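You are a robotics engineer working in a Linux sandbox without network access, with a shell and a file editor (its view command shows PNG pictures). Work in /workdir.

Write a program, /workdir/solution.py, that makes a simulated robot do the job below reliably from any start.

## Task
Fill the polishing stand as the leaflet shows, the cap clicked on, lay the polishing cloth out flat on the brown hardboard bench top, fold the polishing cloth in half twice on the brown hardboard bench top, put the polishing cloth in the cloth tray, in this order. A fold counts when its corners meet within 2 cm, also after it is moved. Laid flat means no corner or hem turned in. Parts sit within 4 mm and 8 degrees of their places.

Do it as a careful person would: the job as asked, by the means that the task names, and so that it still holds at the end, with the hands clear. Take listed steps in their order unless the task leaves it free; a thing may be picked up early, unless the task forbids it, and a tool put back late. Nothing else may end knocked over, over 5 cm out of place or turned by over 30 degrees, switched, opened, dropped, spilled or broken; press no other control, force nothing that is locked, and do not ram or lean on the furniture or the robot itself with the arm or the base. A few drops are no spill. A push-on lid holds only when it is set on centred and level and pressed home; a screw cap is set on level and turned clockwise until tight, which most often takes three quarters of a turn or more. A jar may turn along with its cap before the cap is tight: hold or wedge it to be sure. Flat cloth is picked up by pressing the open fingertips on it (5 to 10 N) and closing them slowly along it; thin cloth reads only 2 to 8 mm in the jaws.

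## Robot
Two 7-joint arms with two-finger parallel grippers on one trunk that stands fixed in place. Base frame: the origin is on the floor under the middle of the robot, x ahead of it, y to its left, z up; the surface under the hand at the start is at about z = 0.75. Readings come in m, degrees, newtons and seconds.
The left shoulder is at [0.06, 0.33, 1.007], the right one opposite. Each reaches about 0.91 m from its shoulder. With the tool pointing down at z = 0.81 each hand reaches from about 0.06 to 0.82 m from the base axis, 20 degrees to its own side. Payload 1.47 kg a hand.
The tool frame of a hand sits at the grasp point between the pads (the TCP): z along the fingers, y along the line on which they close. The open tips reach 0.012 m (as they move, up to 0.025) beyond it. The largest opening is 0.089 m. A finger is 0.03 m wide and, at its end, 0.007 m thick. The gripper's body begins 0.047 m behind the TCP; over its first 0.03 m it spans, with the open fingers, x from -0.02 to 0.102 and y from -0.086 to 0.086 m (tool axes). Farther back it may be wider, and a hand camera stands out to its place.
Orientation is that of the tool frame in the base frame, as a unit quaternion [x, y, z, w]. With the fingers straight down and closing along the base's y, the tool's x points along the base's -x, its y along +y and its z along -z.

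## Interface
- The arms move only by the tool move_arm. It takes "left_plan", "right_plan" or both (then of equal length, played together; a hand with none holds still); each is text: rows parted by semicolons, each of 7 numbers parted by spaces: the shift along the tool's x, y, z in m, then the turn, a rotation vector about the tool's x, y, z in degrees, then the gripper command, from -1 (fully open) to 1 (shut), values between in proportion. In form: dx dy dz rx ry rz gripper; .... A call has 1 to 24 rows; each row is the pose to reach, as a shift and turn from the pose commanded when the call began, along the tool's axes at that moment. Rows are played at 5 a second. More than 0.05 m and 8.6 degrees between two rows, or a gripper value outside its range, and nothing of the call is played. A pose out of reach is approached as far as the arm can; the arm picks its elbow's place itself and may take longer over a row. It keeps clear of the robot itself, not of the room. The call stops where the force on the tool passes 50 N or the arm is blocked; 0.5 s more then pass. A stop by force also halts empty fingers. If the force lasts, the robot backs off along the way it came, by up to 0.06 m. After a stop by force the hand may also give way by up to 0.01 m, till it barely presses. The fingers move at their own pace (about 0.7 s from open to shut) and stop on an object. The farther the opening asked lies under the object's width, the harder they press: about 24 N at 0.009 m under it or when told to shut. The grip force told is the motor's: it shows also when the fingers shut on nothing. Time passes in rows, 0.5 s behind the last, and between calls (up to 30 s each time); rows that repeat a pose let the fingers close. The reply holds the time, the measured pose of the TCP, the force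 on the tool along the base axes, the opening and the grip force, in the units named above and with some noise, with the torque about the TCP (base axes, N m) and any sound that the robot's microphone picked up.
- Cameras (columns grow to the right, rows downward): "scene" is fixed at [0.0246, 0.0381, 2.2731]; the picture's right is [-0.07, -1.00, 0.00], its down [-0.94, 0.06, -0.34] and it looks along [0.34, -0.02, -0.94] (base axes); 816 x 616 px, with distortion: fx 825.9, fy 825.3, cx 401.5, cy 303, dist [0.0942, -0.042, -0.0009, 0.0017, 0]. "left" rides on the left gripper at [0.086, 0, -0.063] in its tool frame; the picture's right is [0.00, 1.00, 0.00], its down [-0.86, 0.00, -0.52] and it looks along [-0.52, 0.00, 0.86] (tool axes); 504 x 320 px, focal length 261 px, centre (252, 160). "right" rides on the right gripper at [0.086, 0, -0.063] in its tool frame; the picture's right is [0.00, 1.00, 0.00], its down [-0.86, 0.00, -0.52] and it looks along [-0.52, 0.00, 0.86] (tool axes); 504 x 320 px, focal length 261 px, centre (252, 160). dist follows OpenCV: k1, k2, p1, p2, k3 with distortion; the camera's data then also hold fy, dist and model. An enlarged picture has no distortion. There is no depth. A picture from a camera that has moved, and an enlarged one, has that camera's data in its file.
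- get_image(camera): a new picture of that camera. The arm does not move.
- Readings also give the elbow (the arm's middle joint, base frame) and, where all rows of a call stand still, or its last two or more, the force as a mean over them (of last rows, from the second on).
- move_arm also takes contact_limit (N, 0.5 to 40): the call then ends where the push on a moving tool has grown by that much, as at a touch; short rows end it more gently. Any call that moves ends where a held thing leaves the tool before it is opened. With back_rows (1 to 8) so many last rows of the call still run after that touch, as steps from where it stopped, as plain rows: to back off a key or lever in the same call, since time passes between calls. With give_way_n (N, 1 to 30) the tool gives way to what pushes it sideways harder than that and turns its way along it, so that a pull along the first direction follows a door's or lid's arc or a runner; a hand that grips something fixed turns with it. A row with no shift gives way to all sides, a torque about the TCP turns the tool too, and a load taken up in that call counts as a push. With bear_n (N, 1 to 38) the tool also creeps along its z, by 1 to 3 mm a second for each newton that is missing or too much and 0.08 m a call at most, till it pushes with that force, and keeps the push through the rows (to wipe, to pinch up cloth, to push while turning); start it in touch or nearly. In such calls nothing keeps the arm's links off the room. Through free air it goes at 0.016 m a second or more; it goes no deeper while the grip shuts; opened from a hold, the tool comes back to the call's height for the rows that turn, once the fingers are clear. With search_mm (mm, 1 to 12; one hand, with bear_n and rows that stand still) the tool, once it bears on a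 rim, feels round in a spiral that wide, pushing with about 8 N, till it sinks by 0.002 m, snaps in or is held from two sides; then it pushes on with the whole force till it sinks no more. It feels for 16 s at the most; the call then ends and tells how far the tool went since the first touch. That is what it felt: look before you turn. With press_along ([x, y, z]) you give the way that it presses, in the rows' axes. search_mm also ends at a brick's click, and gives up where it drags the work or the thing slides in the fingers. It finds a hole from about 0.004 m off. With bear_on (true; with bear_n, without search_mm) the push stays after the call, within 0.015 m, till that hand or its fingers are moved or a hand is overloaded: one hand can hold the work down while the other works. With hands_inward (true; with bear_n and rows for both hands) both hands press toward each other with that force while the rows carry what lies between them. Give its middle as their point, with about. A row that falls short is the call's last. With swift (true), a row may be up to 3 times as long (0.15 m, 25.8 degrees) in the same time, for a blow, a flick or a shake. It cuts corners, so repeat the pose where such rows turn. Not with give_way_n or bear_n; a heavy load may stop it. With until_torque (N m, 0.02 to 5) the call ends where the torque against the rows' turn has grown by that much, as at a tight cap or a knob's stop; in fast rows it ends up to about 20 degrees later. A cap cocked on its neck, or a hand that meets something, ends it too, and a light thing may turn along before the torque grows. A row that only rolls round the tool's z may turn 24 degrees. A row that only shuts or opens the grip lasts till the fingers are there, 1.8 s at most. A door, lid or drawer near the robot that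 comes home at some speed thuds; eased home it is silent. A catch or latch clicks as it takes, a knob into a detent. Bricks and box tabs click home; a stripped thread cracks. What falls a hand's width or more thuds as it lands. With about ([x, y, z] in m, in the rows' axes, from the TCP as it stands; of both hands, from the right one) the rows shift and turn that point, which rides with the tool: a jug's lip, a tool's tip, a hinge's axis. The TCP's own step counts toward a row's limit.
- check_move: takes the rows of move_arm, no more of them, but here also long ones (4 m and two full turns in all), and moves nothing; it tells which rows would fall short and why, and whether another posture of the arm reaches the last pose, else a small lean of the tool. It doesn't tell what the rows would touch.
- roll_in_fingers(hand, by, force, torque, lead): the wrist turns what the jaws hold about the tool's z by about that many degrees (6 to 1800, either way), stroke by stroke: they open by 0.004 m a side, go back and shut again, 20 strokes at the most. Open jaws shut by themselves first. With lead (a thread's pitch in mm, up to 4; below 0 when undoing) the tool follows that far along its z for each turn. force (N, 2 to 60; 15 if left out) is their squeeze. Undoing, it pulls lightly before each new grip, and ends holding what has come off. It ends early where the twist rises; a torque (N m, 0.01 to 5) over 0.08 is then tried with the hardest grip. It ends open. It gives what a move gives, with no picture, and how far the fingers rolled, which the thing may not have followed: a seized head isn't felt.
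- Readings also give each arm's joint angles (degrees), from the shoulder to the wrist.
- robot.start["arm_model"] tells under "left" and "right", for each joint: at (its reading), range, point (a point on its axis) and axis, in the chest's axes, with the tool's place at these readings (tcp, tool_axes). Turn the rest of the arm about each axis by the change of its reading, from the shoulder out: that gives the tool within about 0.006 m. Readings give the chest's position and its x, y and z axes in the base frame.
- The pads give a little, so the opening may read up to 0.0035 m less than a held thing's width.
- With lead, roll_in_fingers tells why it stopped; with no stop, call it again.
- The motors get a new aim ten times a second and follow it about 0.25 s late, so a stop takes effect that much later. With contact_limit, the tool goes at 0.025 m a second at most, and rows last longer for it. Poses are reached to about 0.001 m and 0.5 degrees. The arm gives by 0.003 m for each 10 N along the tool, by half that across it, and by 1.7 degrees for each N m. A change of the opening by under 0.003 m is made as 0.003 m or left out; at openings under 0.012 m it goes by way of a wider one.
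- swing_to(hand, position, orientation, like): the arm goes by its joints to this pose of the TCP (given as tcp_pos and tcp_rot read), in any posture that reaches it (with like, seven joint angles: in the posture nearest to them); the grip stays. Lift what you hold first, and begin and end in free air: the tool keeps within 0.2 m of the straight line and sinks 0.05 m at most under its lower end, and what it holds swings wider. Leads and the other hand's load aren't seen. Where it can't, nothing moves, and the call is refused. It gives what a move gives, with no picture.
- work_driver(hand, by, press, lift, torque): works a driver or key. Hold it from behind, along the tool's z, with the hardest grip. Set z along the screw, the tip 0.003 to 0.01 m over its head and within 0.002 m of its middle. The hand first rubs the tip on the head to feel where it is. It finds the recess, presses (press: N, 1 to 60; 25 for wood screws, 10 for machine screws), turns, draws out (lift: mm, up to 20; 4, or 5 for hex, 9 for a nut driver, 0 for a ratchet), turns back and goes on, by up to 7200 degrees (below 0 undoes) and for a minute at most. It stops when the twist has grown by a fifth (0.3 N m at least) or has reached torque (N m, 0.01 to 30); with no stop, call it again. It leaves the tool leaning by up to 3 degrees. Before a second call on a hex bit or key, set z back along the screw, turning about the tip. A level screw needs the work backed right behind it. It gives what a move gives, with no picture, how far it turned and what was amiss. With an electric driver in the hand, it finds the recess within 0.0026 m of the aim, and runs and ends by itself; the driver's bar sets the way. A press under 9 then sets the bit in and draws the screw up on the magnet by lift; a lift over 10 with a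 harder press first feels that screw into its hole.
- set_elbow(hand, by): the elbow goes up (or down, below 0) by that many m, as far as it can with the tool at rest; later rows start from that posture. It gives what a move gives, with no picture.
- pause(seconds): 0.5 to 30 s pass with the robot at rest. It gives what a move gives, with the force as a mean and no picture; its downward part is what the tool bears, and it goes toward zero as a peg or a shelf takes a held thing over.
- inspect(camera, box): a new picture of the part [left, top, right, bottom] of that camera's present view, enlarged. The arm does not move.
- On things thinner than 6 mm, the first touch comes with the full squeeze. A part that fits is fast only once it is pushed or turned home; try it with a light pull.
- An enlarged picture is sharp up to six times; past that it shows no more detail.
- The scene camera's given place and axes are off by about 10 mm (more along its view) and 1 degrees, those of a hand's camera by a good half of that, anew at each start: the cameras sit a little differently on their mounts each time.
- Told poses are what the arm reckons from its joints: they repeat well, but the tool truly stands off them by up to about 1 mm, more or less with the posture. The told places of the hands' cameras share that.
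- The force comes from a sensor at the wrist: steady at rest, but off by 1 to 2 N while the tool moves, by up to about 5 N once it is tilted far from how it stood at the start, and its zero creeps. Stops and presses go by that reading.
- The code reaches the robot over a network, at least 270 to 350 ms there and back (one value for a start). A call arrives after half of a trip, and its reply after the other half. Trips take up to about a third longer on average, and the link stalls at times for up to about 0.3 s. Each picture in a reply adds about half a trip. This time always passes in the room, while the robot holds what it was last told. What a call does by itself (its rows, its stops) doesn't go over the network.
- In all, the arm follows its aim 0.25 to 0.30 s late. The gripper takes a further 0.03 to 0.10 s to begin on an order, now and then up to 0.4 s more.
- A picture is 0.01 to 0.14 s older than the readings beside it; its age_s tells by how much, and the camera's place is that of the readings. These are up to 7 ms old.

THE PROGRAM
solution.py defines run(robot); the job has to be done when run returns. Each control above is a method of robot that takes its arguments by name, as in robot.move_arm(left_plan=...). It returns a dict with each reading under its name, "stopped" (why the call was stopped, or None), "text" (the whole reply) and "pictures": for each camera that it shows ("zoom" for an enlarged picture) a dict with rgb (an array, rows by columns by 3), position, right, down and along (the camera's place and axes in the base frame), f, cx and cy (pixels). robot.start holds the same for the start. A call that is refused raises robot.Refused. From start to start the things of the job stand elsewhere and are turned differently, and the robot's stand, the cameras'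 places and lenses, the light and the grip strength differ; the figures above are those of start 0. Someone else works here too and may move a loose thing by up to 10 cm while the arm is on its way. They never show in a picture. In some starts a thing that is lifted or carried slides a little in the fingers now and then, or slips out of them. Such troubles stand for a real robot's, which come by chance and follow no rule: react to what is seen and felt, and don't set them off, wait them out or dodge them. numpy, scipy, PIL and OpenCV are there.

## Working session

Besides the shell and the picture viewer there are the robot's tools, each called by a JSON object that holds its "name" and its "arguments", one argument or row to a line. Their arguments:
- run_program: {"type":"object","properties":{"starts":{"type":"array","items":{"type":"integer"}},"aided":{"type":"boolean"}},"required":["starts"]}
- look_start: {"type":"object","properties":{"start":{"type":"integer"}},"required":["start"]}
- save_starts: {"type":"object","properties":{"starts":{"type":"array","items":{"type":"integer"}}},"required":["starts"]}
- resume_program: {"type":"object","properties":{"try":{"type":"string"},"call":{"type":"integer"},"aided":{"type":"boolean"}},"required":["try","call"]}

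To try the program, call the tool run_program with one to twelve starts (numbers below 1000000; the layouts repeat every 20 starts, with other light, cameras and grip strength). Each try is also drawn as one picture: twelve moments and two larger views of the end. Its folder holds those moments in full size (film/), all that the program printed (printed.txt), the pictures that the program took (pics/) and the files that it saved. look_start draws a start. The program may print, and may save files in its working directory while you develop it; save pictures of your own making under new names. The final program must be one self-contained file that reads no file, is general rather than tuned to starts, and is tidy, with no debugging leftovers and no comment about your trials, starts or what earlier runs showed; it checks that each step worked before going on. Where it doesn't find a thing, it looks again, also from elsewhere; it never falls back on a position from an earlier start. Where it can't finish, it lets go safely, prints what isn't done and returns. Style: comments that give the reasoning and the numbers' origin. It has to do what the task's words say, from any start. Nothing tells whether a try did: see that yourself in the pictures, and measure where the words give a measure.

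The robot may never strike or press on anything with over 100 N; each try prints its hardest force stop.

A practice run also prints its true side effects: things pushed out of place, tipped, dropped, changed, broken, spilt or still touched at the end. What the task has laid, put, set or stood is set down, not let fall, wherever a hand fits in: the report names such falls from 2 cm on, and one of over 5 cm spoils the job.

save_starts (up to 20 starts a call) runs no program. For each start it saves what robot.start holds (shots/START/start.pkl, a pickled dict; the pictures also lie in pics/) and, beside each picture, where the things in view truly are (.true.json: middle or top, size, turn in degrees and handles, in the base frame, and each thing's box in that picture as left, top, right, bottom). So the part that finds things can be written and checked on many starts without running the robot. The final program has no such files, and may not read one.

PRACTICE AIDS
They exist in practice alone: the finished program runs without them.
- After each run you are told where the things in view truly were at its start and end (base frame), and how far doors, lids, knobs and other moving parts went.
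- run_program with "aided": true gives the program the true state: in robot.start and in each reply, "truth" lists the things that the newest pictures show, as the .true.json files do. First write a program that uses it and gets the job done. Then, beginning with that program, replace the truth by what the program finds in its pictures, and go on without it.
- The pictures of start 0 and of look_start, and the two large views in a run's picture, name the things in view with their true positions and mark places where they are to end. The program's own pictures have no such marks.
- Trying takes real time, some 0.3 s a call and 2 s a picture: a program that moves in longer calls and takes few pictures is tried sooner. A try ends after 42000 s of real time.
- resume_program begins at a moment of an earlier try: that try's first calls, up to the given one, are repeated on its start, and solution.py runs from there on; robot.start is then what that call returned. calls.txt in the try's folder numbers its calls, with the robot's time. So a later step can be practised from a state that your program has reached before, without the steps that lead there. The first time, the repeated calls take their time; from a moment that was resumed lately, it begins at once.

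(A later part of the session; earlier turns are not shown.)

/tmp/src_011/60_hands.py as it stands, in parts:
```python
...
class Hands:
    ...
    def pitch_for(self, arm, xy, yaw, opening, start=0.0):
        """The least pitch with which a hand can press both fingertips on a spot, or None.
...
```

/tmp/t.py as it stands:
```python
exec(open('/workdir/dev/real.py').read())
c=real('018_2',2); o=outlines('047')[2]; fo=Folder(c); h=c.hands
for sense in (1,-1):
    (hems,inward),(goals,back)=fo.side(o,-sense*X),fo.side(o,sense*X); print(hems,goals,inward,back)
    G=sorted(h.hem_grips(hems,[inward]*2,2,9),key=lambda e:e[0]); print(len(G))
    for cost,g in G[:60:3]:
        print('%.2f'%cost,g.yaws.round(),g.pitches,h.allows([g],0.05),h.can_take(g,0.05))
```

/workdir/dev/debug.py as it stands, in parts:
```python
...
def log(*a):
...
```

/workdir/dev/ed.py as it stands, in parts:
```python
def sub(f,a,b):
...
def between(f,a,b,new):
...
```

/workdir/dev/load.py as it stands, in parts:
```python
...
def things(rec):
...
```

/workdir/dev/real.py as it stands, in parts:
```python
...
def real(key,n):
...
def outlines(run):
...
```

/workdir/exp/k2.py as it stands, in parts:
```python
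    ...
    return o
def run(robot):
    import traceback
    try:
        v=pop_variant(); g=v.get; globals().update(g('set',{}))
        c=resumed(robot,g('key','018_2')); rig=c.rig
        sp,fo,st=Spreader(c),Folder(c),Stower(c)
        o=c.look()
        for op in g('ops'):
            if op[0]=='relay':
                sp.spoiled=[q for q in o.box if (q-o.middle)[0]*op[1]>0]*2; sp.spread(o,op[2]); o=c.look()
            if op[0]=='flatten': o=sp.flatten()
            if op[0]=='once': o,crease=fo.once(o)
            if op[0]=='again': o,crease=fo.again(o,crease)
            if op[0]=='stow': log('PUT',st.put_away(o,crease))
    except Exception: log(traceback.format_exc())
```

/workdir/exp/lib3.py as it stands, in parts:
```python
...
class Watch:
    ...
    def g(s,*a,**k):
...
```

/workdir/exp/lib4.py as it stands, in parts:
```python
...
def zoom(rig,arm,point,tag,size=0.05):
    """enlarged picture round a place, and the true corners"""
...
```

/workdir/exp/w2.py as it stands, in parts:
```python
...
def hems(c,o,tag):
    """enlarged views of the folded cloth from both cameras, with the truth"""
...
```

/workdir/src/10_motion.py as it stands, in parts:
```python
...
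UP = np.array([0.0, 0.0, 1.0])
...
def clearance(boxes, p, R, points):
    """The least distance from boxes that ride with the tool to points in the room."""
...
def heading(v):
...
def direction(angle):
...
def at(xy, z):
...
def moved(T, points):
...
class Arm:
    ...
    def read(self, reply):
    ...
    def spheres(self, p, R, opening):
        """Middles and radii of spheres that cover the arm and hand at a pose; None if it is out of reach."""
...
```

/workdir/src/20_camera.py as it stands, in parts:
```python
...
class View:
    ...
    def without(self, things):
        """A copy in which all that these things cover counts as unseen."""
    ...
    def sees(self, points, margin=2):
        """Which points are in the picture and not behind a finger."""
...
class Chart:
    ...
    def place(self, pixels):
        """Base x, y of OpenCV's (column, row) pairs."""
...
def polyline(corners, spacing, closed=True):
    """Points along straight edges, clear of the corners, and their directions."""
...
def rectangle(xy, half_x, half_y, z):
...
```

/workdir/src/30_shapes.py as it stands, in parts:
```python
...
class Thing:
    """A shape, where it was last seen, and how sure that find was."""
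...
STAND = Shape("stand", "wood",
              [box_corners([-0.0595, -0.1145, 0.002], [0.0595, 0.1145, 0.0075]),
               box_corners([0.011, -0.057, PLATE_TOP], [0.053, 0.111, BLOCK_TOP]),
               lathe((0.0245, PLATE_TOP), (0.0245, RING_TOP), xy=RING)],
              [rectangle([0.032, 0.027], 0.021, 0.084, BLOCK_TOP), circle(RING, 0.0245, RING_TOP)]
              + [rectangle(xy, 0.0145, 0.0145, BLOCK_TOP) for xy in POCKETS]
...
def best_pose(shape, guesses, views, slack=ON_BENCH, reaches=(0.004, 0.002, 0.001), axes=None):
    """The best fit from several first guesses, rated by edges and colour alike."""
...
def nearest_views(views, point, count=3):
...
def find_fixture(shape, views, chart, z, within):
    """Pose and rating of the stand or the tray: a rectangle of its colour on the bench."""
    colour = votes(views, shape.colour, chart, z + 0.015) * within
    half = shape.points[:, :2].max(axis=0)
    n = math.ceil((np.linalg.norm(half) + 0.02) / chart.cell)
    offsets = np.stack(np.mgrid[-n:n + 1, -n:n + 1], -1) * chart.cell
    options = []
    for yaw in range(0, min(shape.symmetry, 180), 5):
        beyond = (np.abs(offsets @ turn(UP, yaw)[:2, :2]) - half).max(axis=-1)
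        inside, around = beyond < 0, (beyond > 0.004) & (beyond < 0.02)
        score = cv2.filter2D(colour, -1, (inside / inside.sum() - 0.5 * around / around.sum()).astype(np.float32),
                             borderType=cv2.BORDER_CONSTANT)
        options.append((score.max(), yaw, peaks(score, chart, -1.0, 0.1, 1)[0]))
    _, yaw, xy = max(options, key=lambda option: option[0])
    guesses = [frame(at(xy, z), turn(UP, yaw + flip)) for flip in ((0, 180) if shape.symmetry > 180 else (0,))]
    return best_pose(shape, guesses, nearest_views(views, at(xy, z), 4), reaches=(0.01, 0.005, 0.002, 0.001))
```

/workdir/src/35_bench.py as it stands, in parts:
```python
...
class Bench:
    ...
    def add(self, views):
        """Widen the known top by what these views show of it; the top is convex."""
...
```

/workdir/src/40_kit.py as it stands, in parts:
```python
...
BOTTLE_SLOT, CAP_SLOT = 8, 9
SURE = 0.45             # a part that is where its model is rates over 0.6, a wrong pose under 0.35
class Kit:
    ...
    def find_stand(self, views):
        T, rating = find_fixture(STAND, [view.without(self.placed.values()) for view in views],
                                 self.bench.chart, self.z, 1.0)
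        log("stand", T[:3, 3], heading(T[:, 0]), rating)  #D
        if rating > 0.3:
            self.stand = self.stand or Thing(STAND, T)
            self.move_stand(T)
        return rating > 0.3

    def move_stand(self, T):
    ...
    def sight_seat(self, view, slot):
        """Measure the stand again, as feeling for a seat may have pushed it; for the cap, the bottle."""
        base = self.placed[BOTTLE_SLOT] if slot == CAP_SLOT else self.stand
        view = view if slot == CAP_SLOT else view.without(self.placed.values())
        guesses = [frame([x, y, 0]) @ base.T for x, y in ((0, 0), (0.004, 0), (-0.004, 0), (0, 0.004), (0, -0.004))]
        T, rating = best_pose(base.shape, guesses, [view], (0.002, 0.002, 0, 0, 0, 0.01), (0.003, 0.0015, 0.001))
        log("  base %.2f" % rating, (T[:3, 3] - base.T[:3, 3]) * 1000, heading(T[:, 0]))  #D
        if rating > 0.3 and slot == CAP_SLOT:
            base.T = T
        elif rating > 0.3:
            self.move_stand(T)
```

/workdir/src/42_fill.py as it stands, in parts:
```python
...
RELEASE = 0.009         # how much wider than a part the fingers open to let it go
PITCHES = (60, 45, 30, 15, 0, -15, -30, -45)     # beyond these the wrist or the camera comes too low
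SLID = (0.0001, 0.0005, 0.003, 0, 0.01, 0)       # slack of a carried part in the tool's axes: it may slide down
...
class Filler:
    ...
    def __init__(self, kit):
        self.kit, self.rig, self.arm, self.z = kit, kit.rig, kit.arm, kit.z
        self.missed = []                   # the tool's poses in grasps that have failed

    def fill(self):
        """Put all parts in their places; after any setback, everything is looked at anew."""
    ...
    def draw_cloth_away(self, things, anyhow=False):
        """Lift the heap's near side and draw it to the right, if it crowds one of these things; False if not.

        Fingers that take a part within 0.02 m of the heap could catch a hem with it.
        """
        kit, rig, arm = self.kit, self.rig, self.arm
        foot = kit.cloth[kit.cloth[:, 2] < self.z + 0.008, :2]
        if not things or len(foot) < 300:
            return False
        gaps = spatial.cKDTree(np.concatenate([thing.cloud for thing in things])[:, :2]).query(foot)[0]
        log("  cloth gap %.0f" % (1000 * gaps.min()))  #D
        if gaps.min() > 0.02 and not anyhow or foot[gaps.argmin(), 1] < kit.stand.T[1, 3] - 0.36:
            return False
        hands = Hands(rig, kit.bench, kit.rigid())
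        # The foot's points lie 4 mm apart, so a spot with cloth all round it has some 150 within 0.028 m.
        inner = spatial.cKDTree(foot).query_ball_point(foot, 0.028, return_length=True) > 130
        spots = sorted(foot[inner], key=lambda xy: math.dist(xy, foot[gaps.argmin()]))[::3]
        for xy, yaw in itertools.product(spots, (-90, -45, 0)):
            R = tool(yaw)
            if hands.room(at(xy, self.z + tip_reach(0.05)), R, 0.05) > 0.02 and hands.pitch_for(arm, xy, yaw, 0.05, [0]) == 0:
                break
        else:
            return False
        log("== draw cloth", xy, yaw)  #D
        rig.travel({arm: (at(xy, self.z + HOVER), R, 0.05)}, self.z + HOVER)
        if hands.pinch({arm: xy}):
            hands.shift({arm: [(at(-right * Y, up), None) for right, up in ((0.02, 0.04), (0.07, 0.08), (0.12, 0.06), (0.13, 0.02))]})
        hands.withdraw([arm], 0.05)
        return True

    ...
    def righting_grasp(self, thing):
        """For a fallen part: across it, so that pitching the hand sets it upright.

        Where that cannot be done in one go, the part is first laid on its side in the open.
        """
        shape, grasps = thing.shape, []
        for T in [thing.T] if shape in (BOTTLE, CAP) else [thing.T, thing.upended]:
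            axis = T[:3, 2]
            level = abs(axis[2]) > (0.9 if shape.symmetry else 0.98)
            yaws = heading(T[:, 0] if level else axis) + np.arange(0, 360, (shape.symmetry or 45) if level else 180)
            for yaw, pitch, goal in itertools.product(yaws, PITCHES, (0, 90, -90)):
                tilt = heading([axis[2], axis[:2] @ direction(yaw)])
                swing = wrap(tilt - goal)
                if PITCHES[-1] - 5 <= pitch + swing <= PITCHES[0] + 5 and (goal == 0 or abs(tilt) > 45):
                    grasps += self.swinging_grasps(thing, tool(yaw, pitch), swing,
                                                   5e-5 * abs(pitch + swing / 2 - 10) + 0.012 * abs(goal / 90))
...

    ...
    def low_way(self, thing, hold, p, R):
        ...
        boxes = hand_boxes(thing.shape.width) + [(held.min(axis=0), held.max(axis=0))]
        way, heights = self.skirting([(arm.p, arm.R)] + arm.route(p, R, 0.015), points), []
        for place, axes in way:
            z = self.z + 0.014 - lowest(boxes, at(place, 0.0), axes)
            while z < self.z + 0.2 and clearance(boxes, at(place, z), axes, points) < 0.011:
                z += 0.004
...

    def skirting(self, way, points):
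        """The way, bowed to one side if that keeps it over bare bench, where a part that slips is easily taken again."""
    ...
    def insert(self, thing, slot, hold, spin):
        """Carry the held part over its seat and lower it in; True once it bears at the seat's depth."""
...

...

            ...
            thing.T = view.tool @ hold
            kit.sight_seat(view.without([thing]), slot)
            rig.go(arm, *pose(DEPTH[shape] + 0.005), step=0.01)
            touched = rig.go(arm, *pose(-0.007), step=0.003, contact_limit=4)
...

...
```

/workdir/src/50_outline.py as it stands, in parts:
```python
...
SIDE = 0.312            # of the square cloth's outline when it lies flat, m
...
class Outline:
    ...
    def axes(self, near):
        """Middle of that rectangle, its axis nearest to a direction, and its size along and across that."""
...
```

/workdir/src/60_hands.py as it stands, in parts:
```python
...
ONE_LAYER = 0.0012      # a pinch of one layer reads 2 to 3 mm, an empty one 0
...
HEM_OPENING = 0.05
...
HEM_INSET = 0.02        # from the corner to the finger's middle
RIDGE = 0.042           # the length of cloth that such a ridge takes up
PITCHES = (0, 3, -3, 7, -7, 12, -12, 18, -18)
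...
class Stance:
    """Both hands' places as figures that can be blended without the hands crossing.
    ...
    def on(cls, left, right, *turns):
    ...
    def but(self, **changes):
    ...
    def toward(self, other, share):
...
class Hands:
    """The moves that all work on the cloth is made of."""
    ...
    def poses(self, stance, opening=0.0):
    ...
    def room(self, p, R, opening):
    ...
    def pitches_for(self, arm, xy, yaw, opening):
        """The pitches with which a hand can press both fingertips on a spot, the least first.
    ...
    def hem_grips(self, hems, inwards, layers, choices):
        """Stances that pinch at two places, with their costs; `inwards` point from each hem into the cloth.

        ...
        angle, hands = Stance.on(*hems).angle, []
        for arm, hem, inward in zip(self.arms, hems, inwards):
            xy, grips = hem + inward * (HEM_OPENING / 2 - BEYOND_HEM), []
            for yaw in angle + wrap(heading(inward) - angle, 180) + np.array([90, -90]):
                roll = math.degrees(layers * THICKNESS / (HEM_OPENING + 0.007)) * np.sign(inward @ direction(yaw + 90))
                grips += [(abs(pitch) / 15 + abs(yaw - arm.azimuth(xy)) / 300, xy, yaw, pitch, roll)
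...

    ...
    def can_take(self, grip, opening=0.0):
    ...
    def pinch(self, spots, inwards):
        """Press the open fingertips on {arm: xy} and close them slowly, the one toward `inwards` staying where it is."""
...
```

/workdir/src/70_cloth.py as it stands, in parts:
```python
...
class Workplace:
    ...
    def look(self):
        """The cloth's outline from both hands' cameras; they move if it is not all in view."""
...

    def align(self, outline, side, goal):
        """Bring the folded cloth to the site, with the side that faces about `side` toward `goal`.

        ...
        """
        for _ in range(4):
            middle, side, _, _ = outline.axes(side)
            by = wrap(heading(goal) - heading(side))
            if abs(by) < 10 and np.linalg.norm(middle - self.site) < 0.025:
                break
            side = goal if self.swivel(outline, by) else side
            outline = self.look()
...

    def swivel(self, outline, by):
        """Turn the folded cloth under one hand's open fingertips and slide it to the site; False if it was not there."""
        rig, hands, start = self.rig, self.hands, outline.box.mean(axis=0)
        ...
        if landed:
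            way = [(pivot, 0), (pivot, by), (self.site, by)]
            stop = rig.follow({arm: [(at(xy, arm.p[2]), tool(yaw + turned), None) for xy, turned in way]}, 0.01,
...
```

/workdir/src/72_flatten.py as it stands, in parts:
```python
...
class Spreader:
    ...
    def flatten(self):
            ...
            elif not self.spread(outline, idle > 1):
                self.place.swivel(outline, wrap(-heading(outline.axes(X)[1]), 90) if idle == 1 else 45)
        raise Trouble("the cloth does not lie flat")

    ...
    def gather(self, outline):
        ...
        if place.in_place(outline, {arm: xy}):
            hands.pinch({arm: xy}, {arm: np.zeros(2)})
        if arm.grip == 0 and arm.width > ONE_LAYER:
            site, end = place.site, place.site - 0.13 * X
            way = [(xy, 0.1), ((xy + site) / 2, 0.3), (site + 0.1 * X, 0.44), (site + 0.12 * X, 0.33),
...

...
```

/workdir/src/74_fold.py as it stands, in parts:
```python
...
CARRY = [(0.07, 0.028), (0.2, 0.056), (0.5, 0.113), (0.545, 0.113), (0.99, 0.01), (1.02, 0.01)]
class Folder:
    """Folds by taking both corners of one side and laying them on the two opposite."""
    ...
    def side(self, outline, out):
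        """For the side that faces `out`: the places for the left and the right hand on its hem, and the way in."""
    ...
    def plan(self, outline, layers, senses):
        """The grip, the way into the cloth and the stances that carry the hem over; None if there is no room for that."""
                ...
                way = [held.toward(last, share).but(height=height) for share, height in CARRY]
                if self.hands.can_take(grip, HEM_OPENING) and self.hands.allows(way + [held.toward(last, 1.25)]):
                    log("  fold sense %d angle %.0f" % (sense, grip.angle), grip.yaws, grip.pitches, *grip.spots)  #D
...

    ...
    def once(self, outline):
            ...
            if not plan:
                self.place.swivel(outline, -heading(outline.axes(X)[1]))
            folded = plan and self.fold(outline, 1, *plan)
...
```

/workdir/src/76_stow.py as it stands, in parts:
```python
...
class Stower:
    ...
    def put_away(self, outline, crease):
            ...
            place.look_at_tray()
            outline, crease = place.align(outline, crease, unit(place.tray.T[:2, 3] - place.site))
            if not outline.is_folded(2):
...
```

```bash
cd /workdir; cat src/20_camera.py; find runs -name "rec.pkl" -size +5M | xargs ls -la | awk '{print $5,$9}' | tail -n 30
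```

```text
# ----------------------------------------------------------------------------
# Pictures
# ----------------------------------------------------------------------------


# The hand camera in the tool frame, from the robot's description: its place,
# and its right, down and along axes as columns.
CAMERA_PLACE = np.array([0.0865, 0.0, -0.0633])
CAMERA_AXES = np.array([[0.0, -0.856, -0.517], [1.0, 0.0, 0.0], [0.0, -0.517, 0.856]])


class View:
    """A hand camera's picture.

    `mount` corrects the camera's told pose: a shift in m and a rotation
    vector in radians, both along the camera's own axes. `bench` is the
    bench's colour as this camera showed it before, if known.
    """

    def __init__(self, picture, mount=np.zeros(6), opening=OPEN, bench=None):
        self.rgb = np.ascontiguousarray(picture["rgb"], np.uint8)
        self.f, self.centre = float(picture["f"]), np.array([picture["cx"], picture["cy"]], float)
        self.told_place = np.array(picture["position"], float)
        axes = np.array([picture["right"], picture["down"], picture["along"]], float).T
        self.told_axes = Rotation.from_matrix(axes).as_matrix()
        R = Rotation.from_matrix(self.told_axes @ CAMERA_AXES.T).as_matrix()
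        self.tool = frame(self.told_place - R @ CAMERA_PLACE, R)
        self.opening, self.masks = opening, {}
        self.bench = bench_colour(self.rgb, bench)
        self.correct(mount)

    @cached_property
    def tone(self):
        """Log ratios of red and of blue to green, and log green, each less the bench's.

        Measured against the bench they hardly change with exposure or colour cast.
        """
        rgb = cv2.GaussianBlur(self.rgb.astype(np.float32), (0, 0), 0.7)
        r, g, b = cv2.split(np.log((rgb + 6) / (self.bench + 6)))
        return np.dstack([r - g, b - g, g])

    def mask(self, colour):
        if colour not in self.masks:
            self.masks[colour] = self.classify(colour)
        return self.masks[colour]

    def classify(self, colour):
        """1.0 where the picture has this colour; the bounds lie between the things' measured tones."""
        r, b, g = cv2.split(self.tone)
        yellowness = -(r + b)
        # In full sun red and green clip, and yellow shows only as a lack of blue.
        lit = self.rgb[..., :2].min(axis=2).astype(np.float32)
        pale = (lit > 240) * np.clip((lit - self.rgb[..., 2] - 12) / 30, 0, 1)
        rules = {
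            "bench": lambda: (np.hypot(r - 0.03, b + 0.02) < 0.14) & (yellowness < 0.1) & (g > -0.9) & (g < 0.3),
            "brown": lambda: (r > 0.11 - 0.1 * np.minimum(g, 0)) & (b > -0.11 - 0.85 * r),
            "white": lambda: (r < -0.12) & (b > 0.02) & (b < 0.36) & (yellowness < 0.2) & (g > -0.3),
            "shaded white": lambda: (r < -0.1) & (b > -0.1) & (b < 0.36) & (yellowness < 0.25) & (g > -0.6),
            "green": lambda: (r < -0.52) & (b < 0.08),
            "blue": lambda: (r < -0.5) & (b > 0.22) & (yellowness > 0.03),
            "navy": lambda: (b > 0.33) & (yellowness < 0.03),
            "yellow": lambda: np.maximum((yellowness > 0.33) & (r > np.interp(g, [-0.3, 0], [-0.3, -0.42])), pale),
            "wood": lambda: (yellowness > 0.1) & (yellowness < 0.36) & (b < 0.07),
            "grey": lambda: (r < -0.15) & (b > 0.12) & (np.abs(yellowness) < 0.15) & (g < 0.25),
        }
        return rules[colour]().astype(np.float32)

    @cached_property
    def clear(self):
        """1.0 where the hand's own fingers do not hide the scene."""
        clear = np.ones(self.rgb.shape[:2], np.float32)
        for low, high in finger_boxes(self.opening):
            self.fill(clear, moved(self.tool, box_corners(low, high)), 0.0)
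        return cv2.erode(clear, np.ones((5, 5), np.uint8))

    def without(self, things):
        """A copy in which all that these things cover counts as unseen."""
        view = copy.copy(self)
        view.clear = self.clear.copy()
        for thing in things:
            if np.all((moved(thing.T, thing.shape.points) - self.place) @ self.axes[:, 2] > 0.01):
                view.clear *= 1 - cv2.dilate(thing.shape.silhouette(self, thing.T), np.ones((3, 3), np.uint8))
        return view

    def besides(self, colour):
        """A copy in which all of a colour counts as unseen."""
        view = copy.copy(self)
        view.clear = self.clear * (1 - cv2.dilate(self.mask(colour), np.ones((3, 3), np.uint8)))
        return view

    def fill(self, image, points, value):
        """Paint the convex outline of points in space."""
        pixels = np.clip(self.project(points), -5000, 5000)
        cv2.fillConvexPoly(image, cv2.convexHull(np.round(pixels * 8).astype(np.int32)), value, shift=3)
        return image

    def correct(self, mount):
        self.place = self.told_place + self.told_axes @ mount[:3]
        self.axes = self.told_axes @ Rotation.from_rotvec(mount[3:6]).as_matrix()

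    def project(self, points):
        """Pixel indices of points; the told centre counts from the first pixel's corner."""
        local = (np.asarray(points, float) - self.place) @ self.axes
        return self.f * local[..., :2] / np.maximum(local[..., 2:], 1e-4) + self.centre - 0.5

    def rays(self, pixels):
        flat = (np.asarray(pixels, float) + 0.5 - self.centre) / self.f
        return np.concatenate([flat, np.ones_like(flat[..., :1])], -1) @ self.axes.T

    def on_plane(self, pixels, z):
        rays = self.rays(pixels)
        return self.place + rays * ((z - self.place[2]) / np.minimum(rays[..., 2:], -1e-3))

    def sees(self, points, margin=2):
        """Which points are in the picture and not behind a finger."""
        uv = self.project(points)
        rows, columns = self.rgb.shape[:2]
        inside = ((uv[..., 0] >= margin) & (uv[..., 0] <= columns - 1 - margin)
                  & (uv[..., 1] >= margin) & (uv[..., 1] <= rows - 1 - margin))
        u, v = np.moveaxis(np.where(inside[..., None], uv, 0).round().astype(int), -1, 0)
        return inside & (self.clear[v, u] > 0)

    def sample(self, image, points):
        """Values of `image` where a 2-D array of points appears."""
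        uv = self.project(points).astype(np.float32)
        return cv2.remap(image, uv[..., 0], uv[..., 1], cv2.INTER_LINEAR, borderMode=cv2.BORDER_CONSTANT)


class Chart:
    """A raster on a level plane: rows run along the base's x, columns along y."""

    def __init__(self, low, high, cell):
        self.low, self.cell = np.array(low, float), cell
        self.shape = tuple(np.ceil((np.array(high) - self.low) / cell).astype(int) + 1)

    def points(self, z):
        i, j = np.indices(self.shape)
        return np.stack([self.low[0] + i * self.cell, self.low[1] + j * self.cell, np.full(self.shape, z)], -1)

    def place(self, pixels):
        """Base x, y of OpenCV's (column, row) pairs."""
        return self.low + np.asarray(pixels, float)[..., ::-1] * self.cell

    def pixel(self, xy):
        return ((np.asarray(xy, float)[..., :2] - self.low) / self.cell)[..., ::-1]

    def lookup(self, image, xy):
        index = self.pixel(xy)[..., ::-1]
        return ndimage.map_coordinates(image, np.moveaxis(index, -1, 0), order=1, mode="nearest")


def camera_pose(place, yaw, pitch=CAMERA_LEAN):
    """The tool pose that puts the hand's camera at `place`."""
    R = tool(yaw, pitch)
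    return np.asarray(place, float) - R @ CAMERA_PLACE, R


def aimed_pose(target, yaw, pitch, distance):
    """The tool pose from which the hand's camera looks straight at `target`."""
    return camera_pose(target - distance * tool(yaw, pitch) @ CAMERA_AXES[:, 2], yaw, pitch)


def bench_colour(image, known=None):
    """The bench's colour in a picture: the commonest reddish brown, or the one like `known`."""
    rgb = image[::4, ::4].reshape(-1, 3).astype(np.float32) + 1
    red, blue = np.log(rgb[:, 0] / rgb[:, 1]), np.log(rgb[:, 2] / rgb[:, 1])
    brown = (red > 0.15) & (red < 0.6) & (blue > -0.5) & (blue < 0.0) & (rgb[:, 1] > 45)
    if known is not None:
        # The wood and the cloth are yellower than the bench at any exposure.
        brown &= np.abs(red + blue - math.log(known[0] * known[2] / known[1] ** 2)) < 0.07
    if brown.sum() < 100:
        return np.array([175.0, 125.0, 100.0], np.float32) if known is None else known
    for _ in range(3):
        near = np.hypot(red - np.median(red[brown]), blue - np.median(blue[brown])) < 0.12
        brown = brown & near if (brown & near).any() else brown
    return np.median(rgb[brown], axis=0)


def bench_grain(view, chart, z):
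    """The bench's mottling laid out on the chart, and where it is to be trusted."""
    tone = view.tone
    plain = cv2.erode(view.mask("bench"), np.ones((5, 5), np.uint8))
    points = chart.points(z)
    weight = (view.sample(plain, points) > 0.99).astype(np.float32)
    grey = view.sample(np.ascontiguousarray(tone[..., 2] + 0.3 * (tone[..., 0] + tone[..., 1])), points)

    def smooth(sigma):
        return (cv2.GaussianBlur(grey * weight, (0, 0), sigma)
                / np.maximum(cv2.GaussianBlur(weight, (0, 0), sigma), 1e-3))

    # Shadows move with the arm. Their edges are far stronger than the grain.
    grain = smooth(1.0) - smooth(4.0)
    strong = np.abs(grain) > 5 * np.median(np.abs(grain[weight > 0])) + 0.01 if weight.any() else weight > 0
    weight *= 1 - cv2.dilate(strong.astype(np.uint8), np.ones((7, 7), np.uint8))
    return grain * weight, weight


def grain_matches(views, z, reach):
    """Pixels of pairs of views that show the same spot of the bench."""
    middle = np.mean([v.on_plane(v.centre, z)[:2] for v in views], axis=0)
    chart = Chart(middle - 0.3, middle + 0.3, 0.0015)
    grains = [bench_grain(v, chart, z) for v in views]
    half, matches = 18, []
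    grid = range(half + reach, min(chart.shape) - half - reach, 26)
    for a in range(len(views)):
        for b in range(a + 1, len(views)):
            spots = []
            for i in grid:
                for j in grid:
                    patch = np.s_[i - half:i + half + 1, j - half:j + half + 1]
                    if min(grains[a][1][patch].mean(), grains[b][1][patch].mean()) < 0.8:
                        continue
                    around = grains[b][0][i - half - reach:i + half + reach + 1, j - half - reach:j + half + reach + 1]
                    score = cv2.matchTemplate(around, grains[a][0][patch], cv2.TM_CCOEFF_NORMED)
                    _, best, _, (x, y) = cv2.minMaxLoc(score)
                    if best > 0.5 and 0 < x < 2 * reach and 0 < y < 2 * reach:
                        spots.append([[j, i], [j + x - reach + peak_shift(*score[y, x - 1:x + 2]),
                                               i + y - reach + peak_shift(*score[y - 1:y + 2, x])]])
            if spots:
                xy = chart.place(spots)
                points = np.dstack([xy, np.full(xy.shape[:2], z)])
                matches.append((a, b, views[a].project(points[:, 0]), views[b].project(points[:, 1])))
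    return matches


def peak_shift(before, best, after):
    """Where a parabola through three samples peaks, from the middle one."""
    return 0.5 * (before - after) / min(before - 2 * best + after, -1e-9)


def fit_mount(views, z, doubt=0.01):
    """The camera's error of mounting and the bench's height, from views turned every way.

    With the right figures, all views put a spot of the bench at one place.
    Returns them with the number of matches that agree within a millimetre.
    `doubt` is by how much the given height may be off.
    """
    x, agreed = np.zeros(7), 0
    # The shift and the turn are what the robot's description allows for.
    expected = np.r_[[0.005] * 3, [0.01] * 3, doubt]

    def misfit(x, matches):
        for v in views:
            v.correct(x)
        return np.concatenate([(views[a].on_plane(p, z + x[6]) - views[b].on_plane(q, z + x[6]))[:, :2]
                               for a, b, p, q in matches])

    for reach, scale in ((14, 0.002), (4, 0.0006)):
        matches = grain_matches(views, z + x[6], reach)
        if not matches:
            break
        x = optimize.least_squares(lambda x: np.r_[misfit(x, matches).ravel() / scale, x / expected],
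                                   x, loss="cauchy", x_scale=expected).x
        agreed = int((np.linalg.norm(misfit(x, matches), axis=1) < 0.001).sum())
    return x[:6], z + x[6], agreed


def polyline(corners, spacing, closed=True):
    """Points along straight edges, clear of the corners, and their directions."""
    corners = np.asarray(corners, float)
    points, tangents = [], []
    for a, b in zip(corners, np.roll(corners, -1, axis=0) if closed else corners[1:]):
        count = max(1, round(np.linalg.norm(b - a) / spacing))
        points.append(a + np.outer((np.arange(count) + 0.5) / count, b - a))
        tangents.append(np.tile(unit(b - a), (count, 1)))
    return np.concatenate(points), np.concatenate(tangents)


def circle(xy, radius, z, count=24):
    angle = np.arange(count) * 2 * np.pi / count
    return np.c_[xy[0] + radius * np.cos(angle), xy[1] + radius * np.sin(angle), np.full(count, z)]


def rectangle(xy, half_x, half_y, z):
    return np.array([[xy[0] + a * half_x, xy[1] + b * half_y, z] for a, b in ((-1, -1), (1, -1), (1, 1), (-1, 1))])


def join(edges):
    return tuple(np.concatenate(column) for column in zip(*edges))


def find_edges(view, points, tangents, reach):
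    """The strongest step of colour within `reach` m across each point of a model's edge.

    Returns where it lies, the direction across it, and its strength.
    """
    pixels = view.project(points)
    along = view.project(points + 1e-4 * tangents) - pixels
    across = along[:, ::-1] * [1, -1] / np.maximum(np.linalg.norm(along, axis=1, keepdims=True), 1e-9)
    span = max(2.0, reach * view.f / np.median((points - view.place) @ view.axes[:, 2]))
    steps = np.arange(-math.ceil(2 * span) - 3, math.ceil(2 * span) + 4) / 2
    uv = (pixels[:, None] + steps[None, :, None] * across[:, None]).astype(np.float32)
    image = cv2.GaussianBlur(view.rgb.astype(np.float32), (0, 0), 0.7)
    profile = cv2.remap(image, uv[..., 0], uv[..., 1], cv2.INTER_LINEAR, borderMode=cv2.BORDER_REPLICATE)
    slope, steps = np.linalg.norm(profile[:, 4:] - profile[:, :-4], axis=2), steps[2:-2]
    peak = (slope[:, 1:-1] >= slope[:, :-2]) & (slope[:, 1:-1] > slope[:, 2:])
    merit = peak * np.sqrt(slope[:, 1:-1]) * np.exp(-0.5 * (steps[1:-1] / span) ** 2)
    row, k = np.arange(len(points)), merit.argmax(axis=1) + 1
    before, best, after = slope[row, k - 1], slope[row, k], slope[row, k + 1]
    offset = steps[k] + 0.25 * (before - after) / np.minimum(before - 2 * best + after, -1e-6)
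    strength = np.where(peak[row, k - 1], best, 0.0)
    return pixels + np.where(strength > 0, offset, 0.0)[:, None] * across, across, strength
36503062 runs/009_start4/rec.pkl
10705831 runs/009_start5/rec.pkl
19463055 runs/009_start6/rec.pkl
19464548 runs/009_start7/rec.pkl
33574030 runs/009_start8/rec.pkl
7297885 runs/010_start1/rec.pkl
13139056 runs/010_start11/rec.pkl
5353201 runs/010_start12/rec.pkl
10221939 runs/010_start2/rec.pkl
7299855 runs/010_start4/rec.pkl
5354694 runs/010_start5/rec.pkl
13143378 runs/010_start6/rec.pkl
12169489 runs/010_start7/rec.pkl
7299731 runs/010_start9/rec.pkl
19953676 runs/011_start0/rec.pkl
18493592 runs/011_start1/rec.pkl
17035175 runs/011_start13/rec.pkl
27741775 runs/011_start15/rec.pkl
19467475 runs/011_start18/rec.pkl
22873699 runs/011_start2/rec.pkl
16548677 runs/011_start3/rec.pkl
25795907 runs/011_start4/rec.pkl
17519489 runs/011_start6/rec.pkl
17033808 runs/011_start7/rec.pkl
21896379 runs/011_start8/rec.pkl
18493428 runs/011_start9/rec.pkl
8273547 runs/033_start2/rec.pkl
6326797 runs/036_start2/rec.pkl
7786776 runs/047_start2/rec.pkl
7786779 runs/048_start2/rec.pkl
```

```bash
cd /workdir; for s in 6 17 19; do echo "#### $s"; sed -n '1,/^FILLED/p' runs/039_start$s/log.txt | awk '/^==/{blk=$0; buf=""} {buf=buf"\n"$0} /^SURVEY/{print buf; buf=""}' | grep -vE '^  found|^  check|^  bow|TRUTH|^calib|^stand|^leaf|^$' | cut -c1-170 | tail -n 32; grep -E "^==|FILLED" runs/039_start$s/log.txt | tr '\n' ';' | cut -c1-600; echo; done
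```

```text
#### 6
== draw cloth [0.548 0.252] -90
   landed l h 4.2 F 5
   pinch l w 4.0
SURVEY t=98
== felt wheel 6 370.2
  refit felt wheel 0.98 [0.485  0.4925 0.7501] [-0.3393  0.1     0.    ]
  refit felt wheel 0.00 [0.4868 0.4909 0.7501] [ 1.7759 -1.5931  0.    ]
SURVEY t=382
== draw cloth [0.464 0.204] -90
   landed l h 2.9 F 7
   pinch l w 8.6
SURVEY t=463
== felt wheel 7 542.0
  refit felt wheel 0.93 [0.5252 0.6112 0.7501] [-0.315  -0.1875  0.    ]
  refit felt wheel 0.93 [0.5251 0.6114 0.7501] [-0.055   0.2658  0.    ]
  down [ 0.451   0.0534 -0.716 ]
  held 0.0331 [ 0.   0.7 -1. ]
  hold 0.84 [ 0.3051 -0.2573  0.    ] 1.2969490246101343e-18
   STOP call 224 stopped in row 11 (left hand): the held thing left the tool; the commanded pose is now the measured one
  carried stopped in row 11 (left hand): the held thing left the tool; the commanded pose is now the measured one 0.0 [0.5286 0.492  0.8143]
SURVEY t=561
== draw cloth [0.6  0.14] -90
   landed l h 3.6 F 7
   pinch l w 5.0
SURVEY t=638
== draw cloth [0.548 0.252] -90;== brown bar 0 172.6;== white bar 1 221.1;== green bar 2 249.1;== blue bar 3 278.3;== felt wheel 4 307.4;== felt wheel 5 338.2;== felt wheel 6 370.2;== draw cloth [0.464 0.204] -90;== felt wheel 6 500.6;== felt wheel 7 542.0;== draw cloth [0.6  0.14] -90;== felt wheel 7 695.0;== bottle 8 722.0;== cap 9 764.5;FILLED t=830 r=37;

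#### 17
== draw cloth [0.516 0.14 ] -90
   landed l h 3.9 F 1
   pinch l w 8.0
SURVEY t=96
== felt wheel 5 327.2
  refit felt wheel 0.96 [0.4025 0.1785 0.75  ] [-0.4533 -0.3275  0.    ]
  refit felt wheel 0.00 [0.3971 0.178  0.75  ] [-5.4104 -0.5308  0.    ]
SURVEY t=341
== felt wheel 5 381.3
  refit felt wheel 0.97 [0.435  0.1243 0.75  ] [-0.4747  0.0556  0.    ]
  refit felt wheel 0.84 [0.4351 0.1244 0.75  ] [0.0383 0.0749 0.    ]
  down [ 0.333  -0.305   0.8878]
  held 0.0336 [ 0.1 -0.4  0.1]
  hold 0.71 [-0.2014  0.0121  0.    ] -1.0575061076257885e-18
   STOP call 165 stopped in row 16 (left hand): the held thing left the tool; the commanded pose is now the measured one
  carried stopped in row 16 (left hand): the held thing left the tool; the commanded pose is now the measured one 0.0 [0.5316 0.3064 0.8012]
SURVEY t=419
== draw cloth [0.516 0.14 ] -90;== brown bar 0 172.5;== white bar 1 200.4;== green bar 2 232.6;== blue bar 3 261.1;== felt wheel 4 293.9;== felt wheel 5 327.2;== felt wheel 5 381.3;== felt wheel 5 460.0;== felt wheel 6 503.5;== felt wheel 7 532.5;== bottle 8 582.1;== cap 9 613.9;FILLED t=674 r=31;

#### 19
== draw cloth [0.332 0.088] -90
   landed l h 1.5 F 8
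   pinch l w 2.9
SURVEY t=94
== cap 9 432.9
  refit cap 0.91 [0.3239 0.3369 0.7504] [-0.4587 -0.5375  0.    ]
  gapes [ 0.      0.     14.1184]
  refit cap 0.00 [0.3272 0.3301 0.7504] [ 3.3742 -6.7489  0.    ]
SURVEY t=446
== draw cloth [0.44  0.072] -90
   landed l h 3.2 F 6
   pinch l w 6.5
SURVEY t=510
== draw cloth [0.332 0.088] -90;== brown bar 0 164.9;== white bar 1 192.8;== green bar 2 222.8;== blue bar 3 259.4;== felt wheel 4 288.7;== felt wheel 5 318.3;== felt wheel 6 345.4;== felt wheel 7 371.0;== bottle 8 403.1;== cap 9 432.9;== draw cloth [0.44  0.072] -90;== cap 9 565.1;FILLED t=632 r=31;
```

```bash
cd /workdir; cat dev/ed.py; python3 - <<'E'
import sys; sys.path.insert(0,'dev')
from ed import *
sub('src/30_shapes.py','''    return best_pose(shape, guesses, nearest_views(views, at(xy, z), 4), reaches=(0.01, 0.005, 0.002, 0.001))''',
'''    # What stands on it may hide its middle, so a view counts by how much of its rim it shows.
    rim = moved(guesses[0], polyline(rectangle([0, 0], *half, 0), 0.02)[0])
    views = sorted((view for view in views if view.sees(rim).mean() > 0.4), key=lambda view: math.dist(view.place, at(xy, z)))
    return best_pose(shape, guesses, views[:4], reaches=(0.01, 0.005, 0.002, 0.001))''')
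sub('src/40_kit.py',between('src/40_kit.py','        T, rating = find_fixture(STAND','        log("stand"') if 0 else '''        T, rating = find_fixture(STAND, [view.without(self.placed.values()) for view in views],
                                 self.bench.chart, self.z, 1.0)
''','''        load = self.placed.values()
        for _ in range(2):
            T, rating = find_fixture(STAND, [view.without(load) for view in views], self.bench.chart, self.z, 1.0)
            if rating > SURE or not self.placed:
                break
            # If it has been moved, the parts that hide it have gone with it.
            load = [Thing(thing.shape, T @ np.linalg.inv(self.stand.T) @ thing.T) for thing in self.placed.values()]
''')
sub('src/40_kit.py','''        """Measure the stand again, as feeling for a seat may have pushed it; for the cap, the bottle."""''',
'''        """Measure the stand again, or for the cap the bottle; False if it is not about where it was."""''')
sub('src/40_kit.py','''        if rating > 0.3 and slot == CAP_SLOT:
            base.T = T
        elif rating > 0.3:
            self.move_stand(T)''','''        if rating > SURE and slot == CAP_SLOT:
            base.T = T
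        elif rating > SURE:
            self.move_stand(T)
        return rating > SURE''')
sub('src/42_fill.py','''            kit.sight_seat(view.without([thing]), slot)
''','''            # If a survey has since borne the seat out, a poor sight of it was the picture's fault.
            if not kit.sight_seat(view.without([thing]), slot) and slot not in self.unsighted:
                self.unsighted.add(slot)
                return False
''')
sub('src/42_fill.py','''grasps that have failed
''','''grasps that have failed
        self.unsighted = set()             # slots that were once not seen where they should be
''')
sub('src/42_fill.py','''            while z < self.z + 0.2 and clearance(boxes, at(place, z), axes, points) < 0.011:''',
'''            while z < self.z + 0.2 and clearance(boxes + [slid], at(place, z), axes, points) < 0.011:''')
sub('src/42_fill.py','''        way, heights = self.skirting(''','''        # A part that slides down in the fingers must still pass over things.
        slid = np.array(boxes[-1]) + [0, 0, 0.008]
        way, heights = self.skirting(''')
sub('src/42_fill.py','''hands.pitch_for(arm, xy, yaw, 0.05, [0]) == 0:''','''0 in hands.pitches_for(arm, xy, yaw, 0.05):''')
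sub('src/42_fill.py','''        if hands.pinch({arm: xy}):
''','''        hands.pinch({arm: xy}, {arm: np.zeros(2)})
        if arm.grip == 0 and arm.width > ONE_LAYER:
''')
sub('src/42_fill.py','PITCHES = (60','RIGHTING = (60'); sub('src/42_fill.py','''45)     # beyond these the wrist''','''45)    # pitches; beyond these the wrist''')
sub('src/42_fill.py','product(yaws, PITCHES,','product(yaws, RIGHTING,'); sub('src/42_fill.py','PITCHES[-1] - 5 <= pitch + swing <= PITCHES[0] + 5','RIGHTING[-1] - 5 <= pitch + swing <= RIGHTING[0] + 5')
sub('src/60_hands.py','''        for arm, hem, inward in zip(self.arms, hems, inwards):
''','''        for arm, hem, other, inward in zip(self.arms, hems, hems[::-1], inwards):
''')
sub('src/60_hands.py','''                roll = math.degrees(layers''','''                # The camera stands out by 0.105 m and the other hand's wrist by 0.055 m.
                if 0.06 < direction(yaw) @ (other - hem) <= math.dist(hem, other) < 0.15:
                    continue
                roll = math.degrees(layers''')
E
grep -n "PITCHES" src/*.py | cut -c1-140; python3 - <<'E'
import ast,glob,collections
c=collections.defaultdict(list)
for f in sorted(glob.glob('/workdir/src/*.py')):
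    for n in ast.parse(open(f).read()).body:
        if isinstance(n,(ast.FunctionDef,ast.ClassDef)): c[n.name].append(f)
        if isinstance(n,ast.Assign):
            for t in n.targets:
                for m in ast.walk(t):
                    if isinstance(m,ast.Name): c[m.id].append(f)
print({k:v for k,v in c.items() if len(v)>1})
E
cat >> /tmp/t.py <<'E'
for s in(1,-1): fo.plan(o,2,(s,))
E
python3 /tmp/t.py | tail -n 2
```

```text
def sub(f,a,b):
    f='/workdir/'+f; s=open(f).read(); assert a in s,(f,a[:60]); open(f,'w').write(s.replace(a,b,1))
def between(f,a,b,new):
    f='/workdir/'+f; s=open(f).read(); i=s.index(a); j=s.index(b,i) if b else len(s); open(f,'w').write(s[:i]+new+s[j:])
src/60_hands.py:18:PITCHES = (0, 3, -3, 7, -7, 12, -12, 18, -18)
src/60_hands.py:80:        for pitch in PITCHES:
src/74_fold.py:30:            grips = sorted(self.hands.hem_grips(hems, [inward] * 2, layers, len(PITCHES)), key=lambda entry: entry[0])
{}
  no way to fold
  no way to fold
```

```bash
cd /workdir; cat > /tmp/t.py <<'E'
exec(open('/workdir/dev/real.py').read())
c=real('018_2',2); o=outlines('047')[2]; fo=Folder(c); h=c.hands
def why(s,opening=0.0):
    P=h.poses(s,opening); L,R=[a.spheres(p,R,opening) for a,(p,R) in P.items()]
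    if L is None or R is None: return 'reach'
    D=spatial.distance.cdist(L[:,:3],R[:,:3])-L[:,3:]-R[:,3]; i,j=np.unravel_index(D.argmin(),D.shape)
    return '%.0f(%d,%d) room %.0f'%(1000*D.min(),i//8,j//8,1000*min(h.room(p,R,opening) for p,R in P.values()))
for sense in (1,-1):
    (hems,inward),(goals,back)=fo.side(o,-sense*X),fo.side(o,sense*X)
    G=sorted(h.hem_grips(hems,[inward]*2,2,9),key=lambda e:e[0]); print(len(G))
    for cost,grip in G[:16]:
        held = grip.but(middle=grip.middle + inward * HEM_OPENING / 2)
        last = Stance.on(*[xy + RIDGE * back for xy in goals], grip.yaws, grip.pitches)
        last = last.but(yaws=grip.yaws + last.angle - grip.angle)
        print('%.2f'%cost,grip.yaws.round(),grip.pitches,why(grip,0.05),h.can_take(grip,0.05),[why(held.toward(last,s).but(height=hh)) for s,hh in CARRY[::2]+[(1.25,0)]])
E
python3 /tmp/t.py | cut -c1-200
```

```text
tray [ 0.4982 -0.3073] 66.24060781284993 1.0
81
0.92 [ 88. -92.] [0. 0.] 11(2,2) room 30 False ['11(2,2) room 30', '10(2,2) room 30', '9(2,2) room 54', '9(2,2) room 0']
1.12 [ 88. -92.] [0. 3.] -3(2,2) room 30 False ['-4(2,2) room 30', '-4(2,2) room 30', '-5(2,2) room 54', '-5(2,2) room 0']
1.12 [ 88. -92.] [ 0. -3.] 25(2,2) room 30 True ['25(2,2) room 30', '24(2,2) room 30', '24(2,2) room 54', '23(2,2) room 0']
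1.12 [ 88. -92.] [3. 0.] -3(2,2) room 30 False ['-4(2,2) room 30', '-4(2,2) room 30', '-5(2,2) room 54', '-5(2,2) room 0']
1.12 [ 88. -92.] [-3.  0.] 25(2,2) room 30 True ['25(2,2) room 30', '24(2,2) room 30', '24(2,2) room 54', '23(2,2) room 0']
1.32 [ 88. -92.] [3. 3.] -18(2,2) room 30 False ['-18(2,2) room 30', '-19(2,2) room 30', '-19(2,2) room 54', '-20(2,2) room 0']
1.32 [ 88. -92.] [ 3. -3.] 11(2,2) room 30 False ['11(2,2) room 30', '10(2,2) room 30', '9(2,2) room 54', '9(2,2) room 0']
1.32 [ 88. -92.] [-3.  3.] 11(2,2) room 30 False ['11(2,2) room 30', '10(2,2) room 30', '9(2,2) room 54', '9(2,2) room 0']
1.32 [ 88. -92.] [-3. -3.] 37(3,3) room 30 True ['37(3,3) room 30', '36(3,3) room 30', '35(3,3) room 54', '35(3,3) room 0']
1.38 [ 88. -92.] [0. 7.] -22(2,2) room 30 False ['-23(2,2) room 30', '-23(2,2) room 30', '-24(2,2) room 54', '-25(2,2) room 0']
1.38 [ 88. -92.] [ 0. -7.] 38(3,3) room 30 True ['38(3,3) room 30', '38(3,3) room 30', '37(3,3) room 54', '36(3,3) room 0']
1.38 [ 88. -92.] [7. 0.] -22(2,2) room 30 False ['-23(2,2) room 30', '-23(2,2) room 30', '-24(2,2) room 55', '-25(2,2) room 0']
1.38 [ 88. -92.] [-7.  0.] 38(3,3) room 30 True ['38(3,3) room 30', '38(3,3) room 30', '37(3,3) room 54', '36(3,3) room 0']
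1.58 [ 88. -92.] [3. 7.] -37(2,2) room 30 False ['-37(2,2) room 30', '-38(2,2) room 30', '-38(2,2) room 54', '-39(2,2) room 0']
1.58 [ 88. -92.] [ 3. -7.] 30(2,2) room 30 True ['30(2,2) room 30', '29(2,2) room 30', '28(2,2) room 54', '28(2,2) room 0']
1.58 [ 88. -92.] [-3.  7.] -8(2,2) room 30 False ['-8(2,2) room 30', '-9(2,2) room 30', '-10(2,2) room 54', '-10(2,2) room 0']
81
0.78 [ 90. -90.] [0. 0.] 9(2,2) room 2 False ['9(2,2) room 74', '10(2,2) room 30', '11(2,2) room 30', '11(2,2) room 30']
0.98 [ 90. -90.] [0. 3.] -5(2,2) room 2 False ['-5(2,2) room 74', '-4(2,2) room 30', '-4(2,2) room 30', '-3(2,2) room 30']
0.98 [ 90. -90.] [ 0. -3.] 23(2,2) room 2 False ['24(2,2) room 74', '24(2,2) room 30', '25(2,2) room 30', '26(2,2) room 30']
0.98 [ 90. -90.] [3. 0.] -5(2,2) room 2 False ['-5(2,2) room 74', '-4(2,2) room 30', '-4(2,2) room 30', '-3(2,2) room 30']
0.98 [ 90. -90.] [-3.  0.] 23(2,2) room 2 False ['24(2,2) room 74', '24(2,2) room 30', '25(2,2) room 30', '26(2,2) room 30']
1.18 [ 90. -90.] [3. 3.] -19(2,2) room 2 False ['-19(2,2) room 74', '-19(2,2) room 30', '-18(2,2) room 30', '-17(2,2) room 30']
1.18 [ 90. -90.] [ 3. -3.] 9(2,2) room 2 False ['9(2,2) room 74', '10(2,2) room 30', '11(2,2) room 30', '11(2,2) room 30']
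1.18 [ 90. -90.] [-3.  3.] 9(2,2) room 2 False ['9(2,2) room 74', '10(2,2) room 30', '11(2,2) room 30', '11(2,2) room 30']
1.18 [ 90. -90.] [-3. -3.] 35(3,3) room 2 False ['35(3,3) room 74', '36(3,3) room 30', '37(3,3) room 30', '37(3,3) room 30']
1.25 [ 90. -90.] [0. 7.] -24(2,2) room 2 False ['-24(2,2) room 74', '-23(2,2) room 30', '-23(2,2) room 30', '-22(2,2) room 30']
1.25 [ 90. -90.] [ 0. -7.] 37(3,3) room 2 False ['37(3,3) room 74', '38(3,3) room 30', '38(3,3) room 30', '39(3,3) room 30']
1.25 [ 90. -90.] [7. 0.] -24(2,2) room 3 False ['-24(2,2) room 75', '-23(2,2) room 30', '-23(2,2) room 30', '-22(2,2) room 30']
1.25 [ 90. -90.] [-7.  0.] 37(3,3) room 2 False ['37(3,3) room 74', '38(3,3) room 30', '38(3,3) room 30', '39(3,3) room 30']
1.45 [ 90. -90.] [3. 7.] -38(2,2) room 2 False ['-38(2,2) room 74', '-38(2,2) room 30', '-37(2,2) room 30', '-37(2,2) room 30']
1.45 [ 90. -90.] [ 3. -7.] 28(2,2) room 2 False ['28(2,2) room 74', '29(2,2) room 30', '30(2,2) room 30', '30(2,2) room 30']
1.45 [ 90. -90.] [-3.  7.] -10(2,2) room 2 False ['-10(2,2) room 74', '-9(2,2) room 30', '-8(2,2) room 30', '-8(2,2) room 30']
```

```bash
cd /workdir; python3 - <<'E'
import sys; sys.path.insert(0,'dev')
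from ed import *
f='src/70_cloth.py'
sub(f,'def align(self, outline, side, goal):','def align(self, outline, side, goal, spot):')
sub(f,'Bring the folded cloth to the site, with','Bring the folded cloth to a spot, with')
sub(f,'np.linalg.norm(middle - self.site) < 0.025:','np.linalg.norm(middle - spot) < 0.02:')
sub(f,'self.swivel(outline, by) else','self.swivel(outline, by, spot) else')
sub(f,'def swivel(self, outline, by):','def swivel(self, outline, by, spot):')
sub(f,"Turn the folded cloth under one hand's open fingertips and slide it to the site;","Turn the cloth under one hand's open fingertips and slide it to a spot;")
sub(f,'(pivot, by), (self.site, by)]','(pivot, by), (spot, by)]')
sub('src/72_flatten.py','if idle == 1 else 45)','if idle == 1 else 45, self.place.site)')
f='src/74_fold.py'
sub(f,'-heading(outline.axes(X)[1]))','-heading(outline.axes(X)[1]), self.place.site)')
sub(f,'''        for _ in range(4):
            outline, crease = self.place.align(outline, crease, -Y)
''','''        # The hands are then so close that their cameras face outward, and the left one must miss the leaflet.
        spot = np.maximum(self.place.site - [0.04, 0.03], [self.place.edge + 0.035 + SIDE / 2, -np.inf])
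        for _ in range(4):
            outline, crease = self.place.align(outline, crease, -Y, spot)
''')
sub(f,'held.toward(last, 1.25)','held.toward(last, 1.2)')
sub('src/76_stow.py','- place.site))','- place.site), place.site)')
sub('exp/k2.py','''def run(robot):''','''def spy():
    pin,lv=Hands.pinch,Hands.leave
    def show(s,tag):
        for a in s.arms: zoom(s.rig,a,a.tip+0.005*UP,tag+a.name[0])
    def pinch(s,*a): pin(s,*a); show(s,'pinch')
    wd=Hands.withdraw
    def leave(s,*a):
        show(s,'over'); Hands.withdraw=lambda s,*a:(show(s,'left'),wd(s,*a)); lv(s,*a); Hands.withdraw=wd
    Hands.pinch,Hands.leave=pinch,leave
def run(robot):''')
sub('exp/k2.py','        o=c.look()\n',"        o=c.look()\n        if g('spy'): spy()\n")
E
python3 dev/build.py exp/lib3.py exp/lib4.py exp/k2.py
cat > dev/queue.txt <<'E'
ops=[('once',),('again',),('stow',)],set=dict(HEM_INSET=0.010),spy=1
ops=[('relay',1,False),('relay',-1,False),('relay',1,False),('relay',-1,False)],set=dict(HEM_INSET=0.010),spy=1
E
```

```text
(no output)
```

{"name": "resume_program", "arguments": {
  "try": "018_start2",
  "call": 267,
  "aided": true
}}

```text
refused: try: one of 039_start13, 039_start14, 039_start7, 040_start2, 041_start2, 042_start2, 043_start2, 044_start2, 045_start2, 046_start2, 047_start2, 048_start2
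```

{"name": "resume_program", "arguments": {
  "try": "018_start2",
  "call": 267,
  "aided": true
}}

```text
refused: try: one of 039_start13, 039_start14, 039_start7, 040_start2, 041_start2, 042_start2, 043_start2, 044_start2, 045_start2, 046_start2, 047_start2, 048_start2
```

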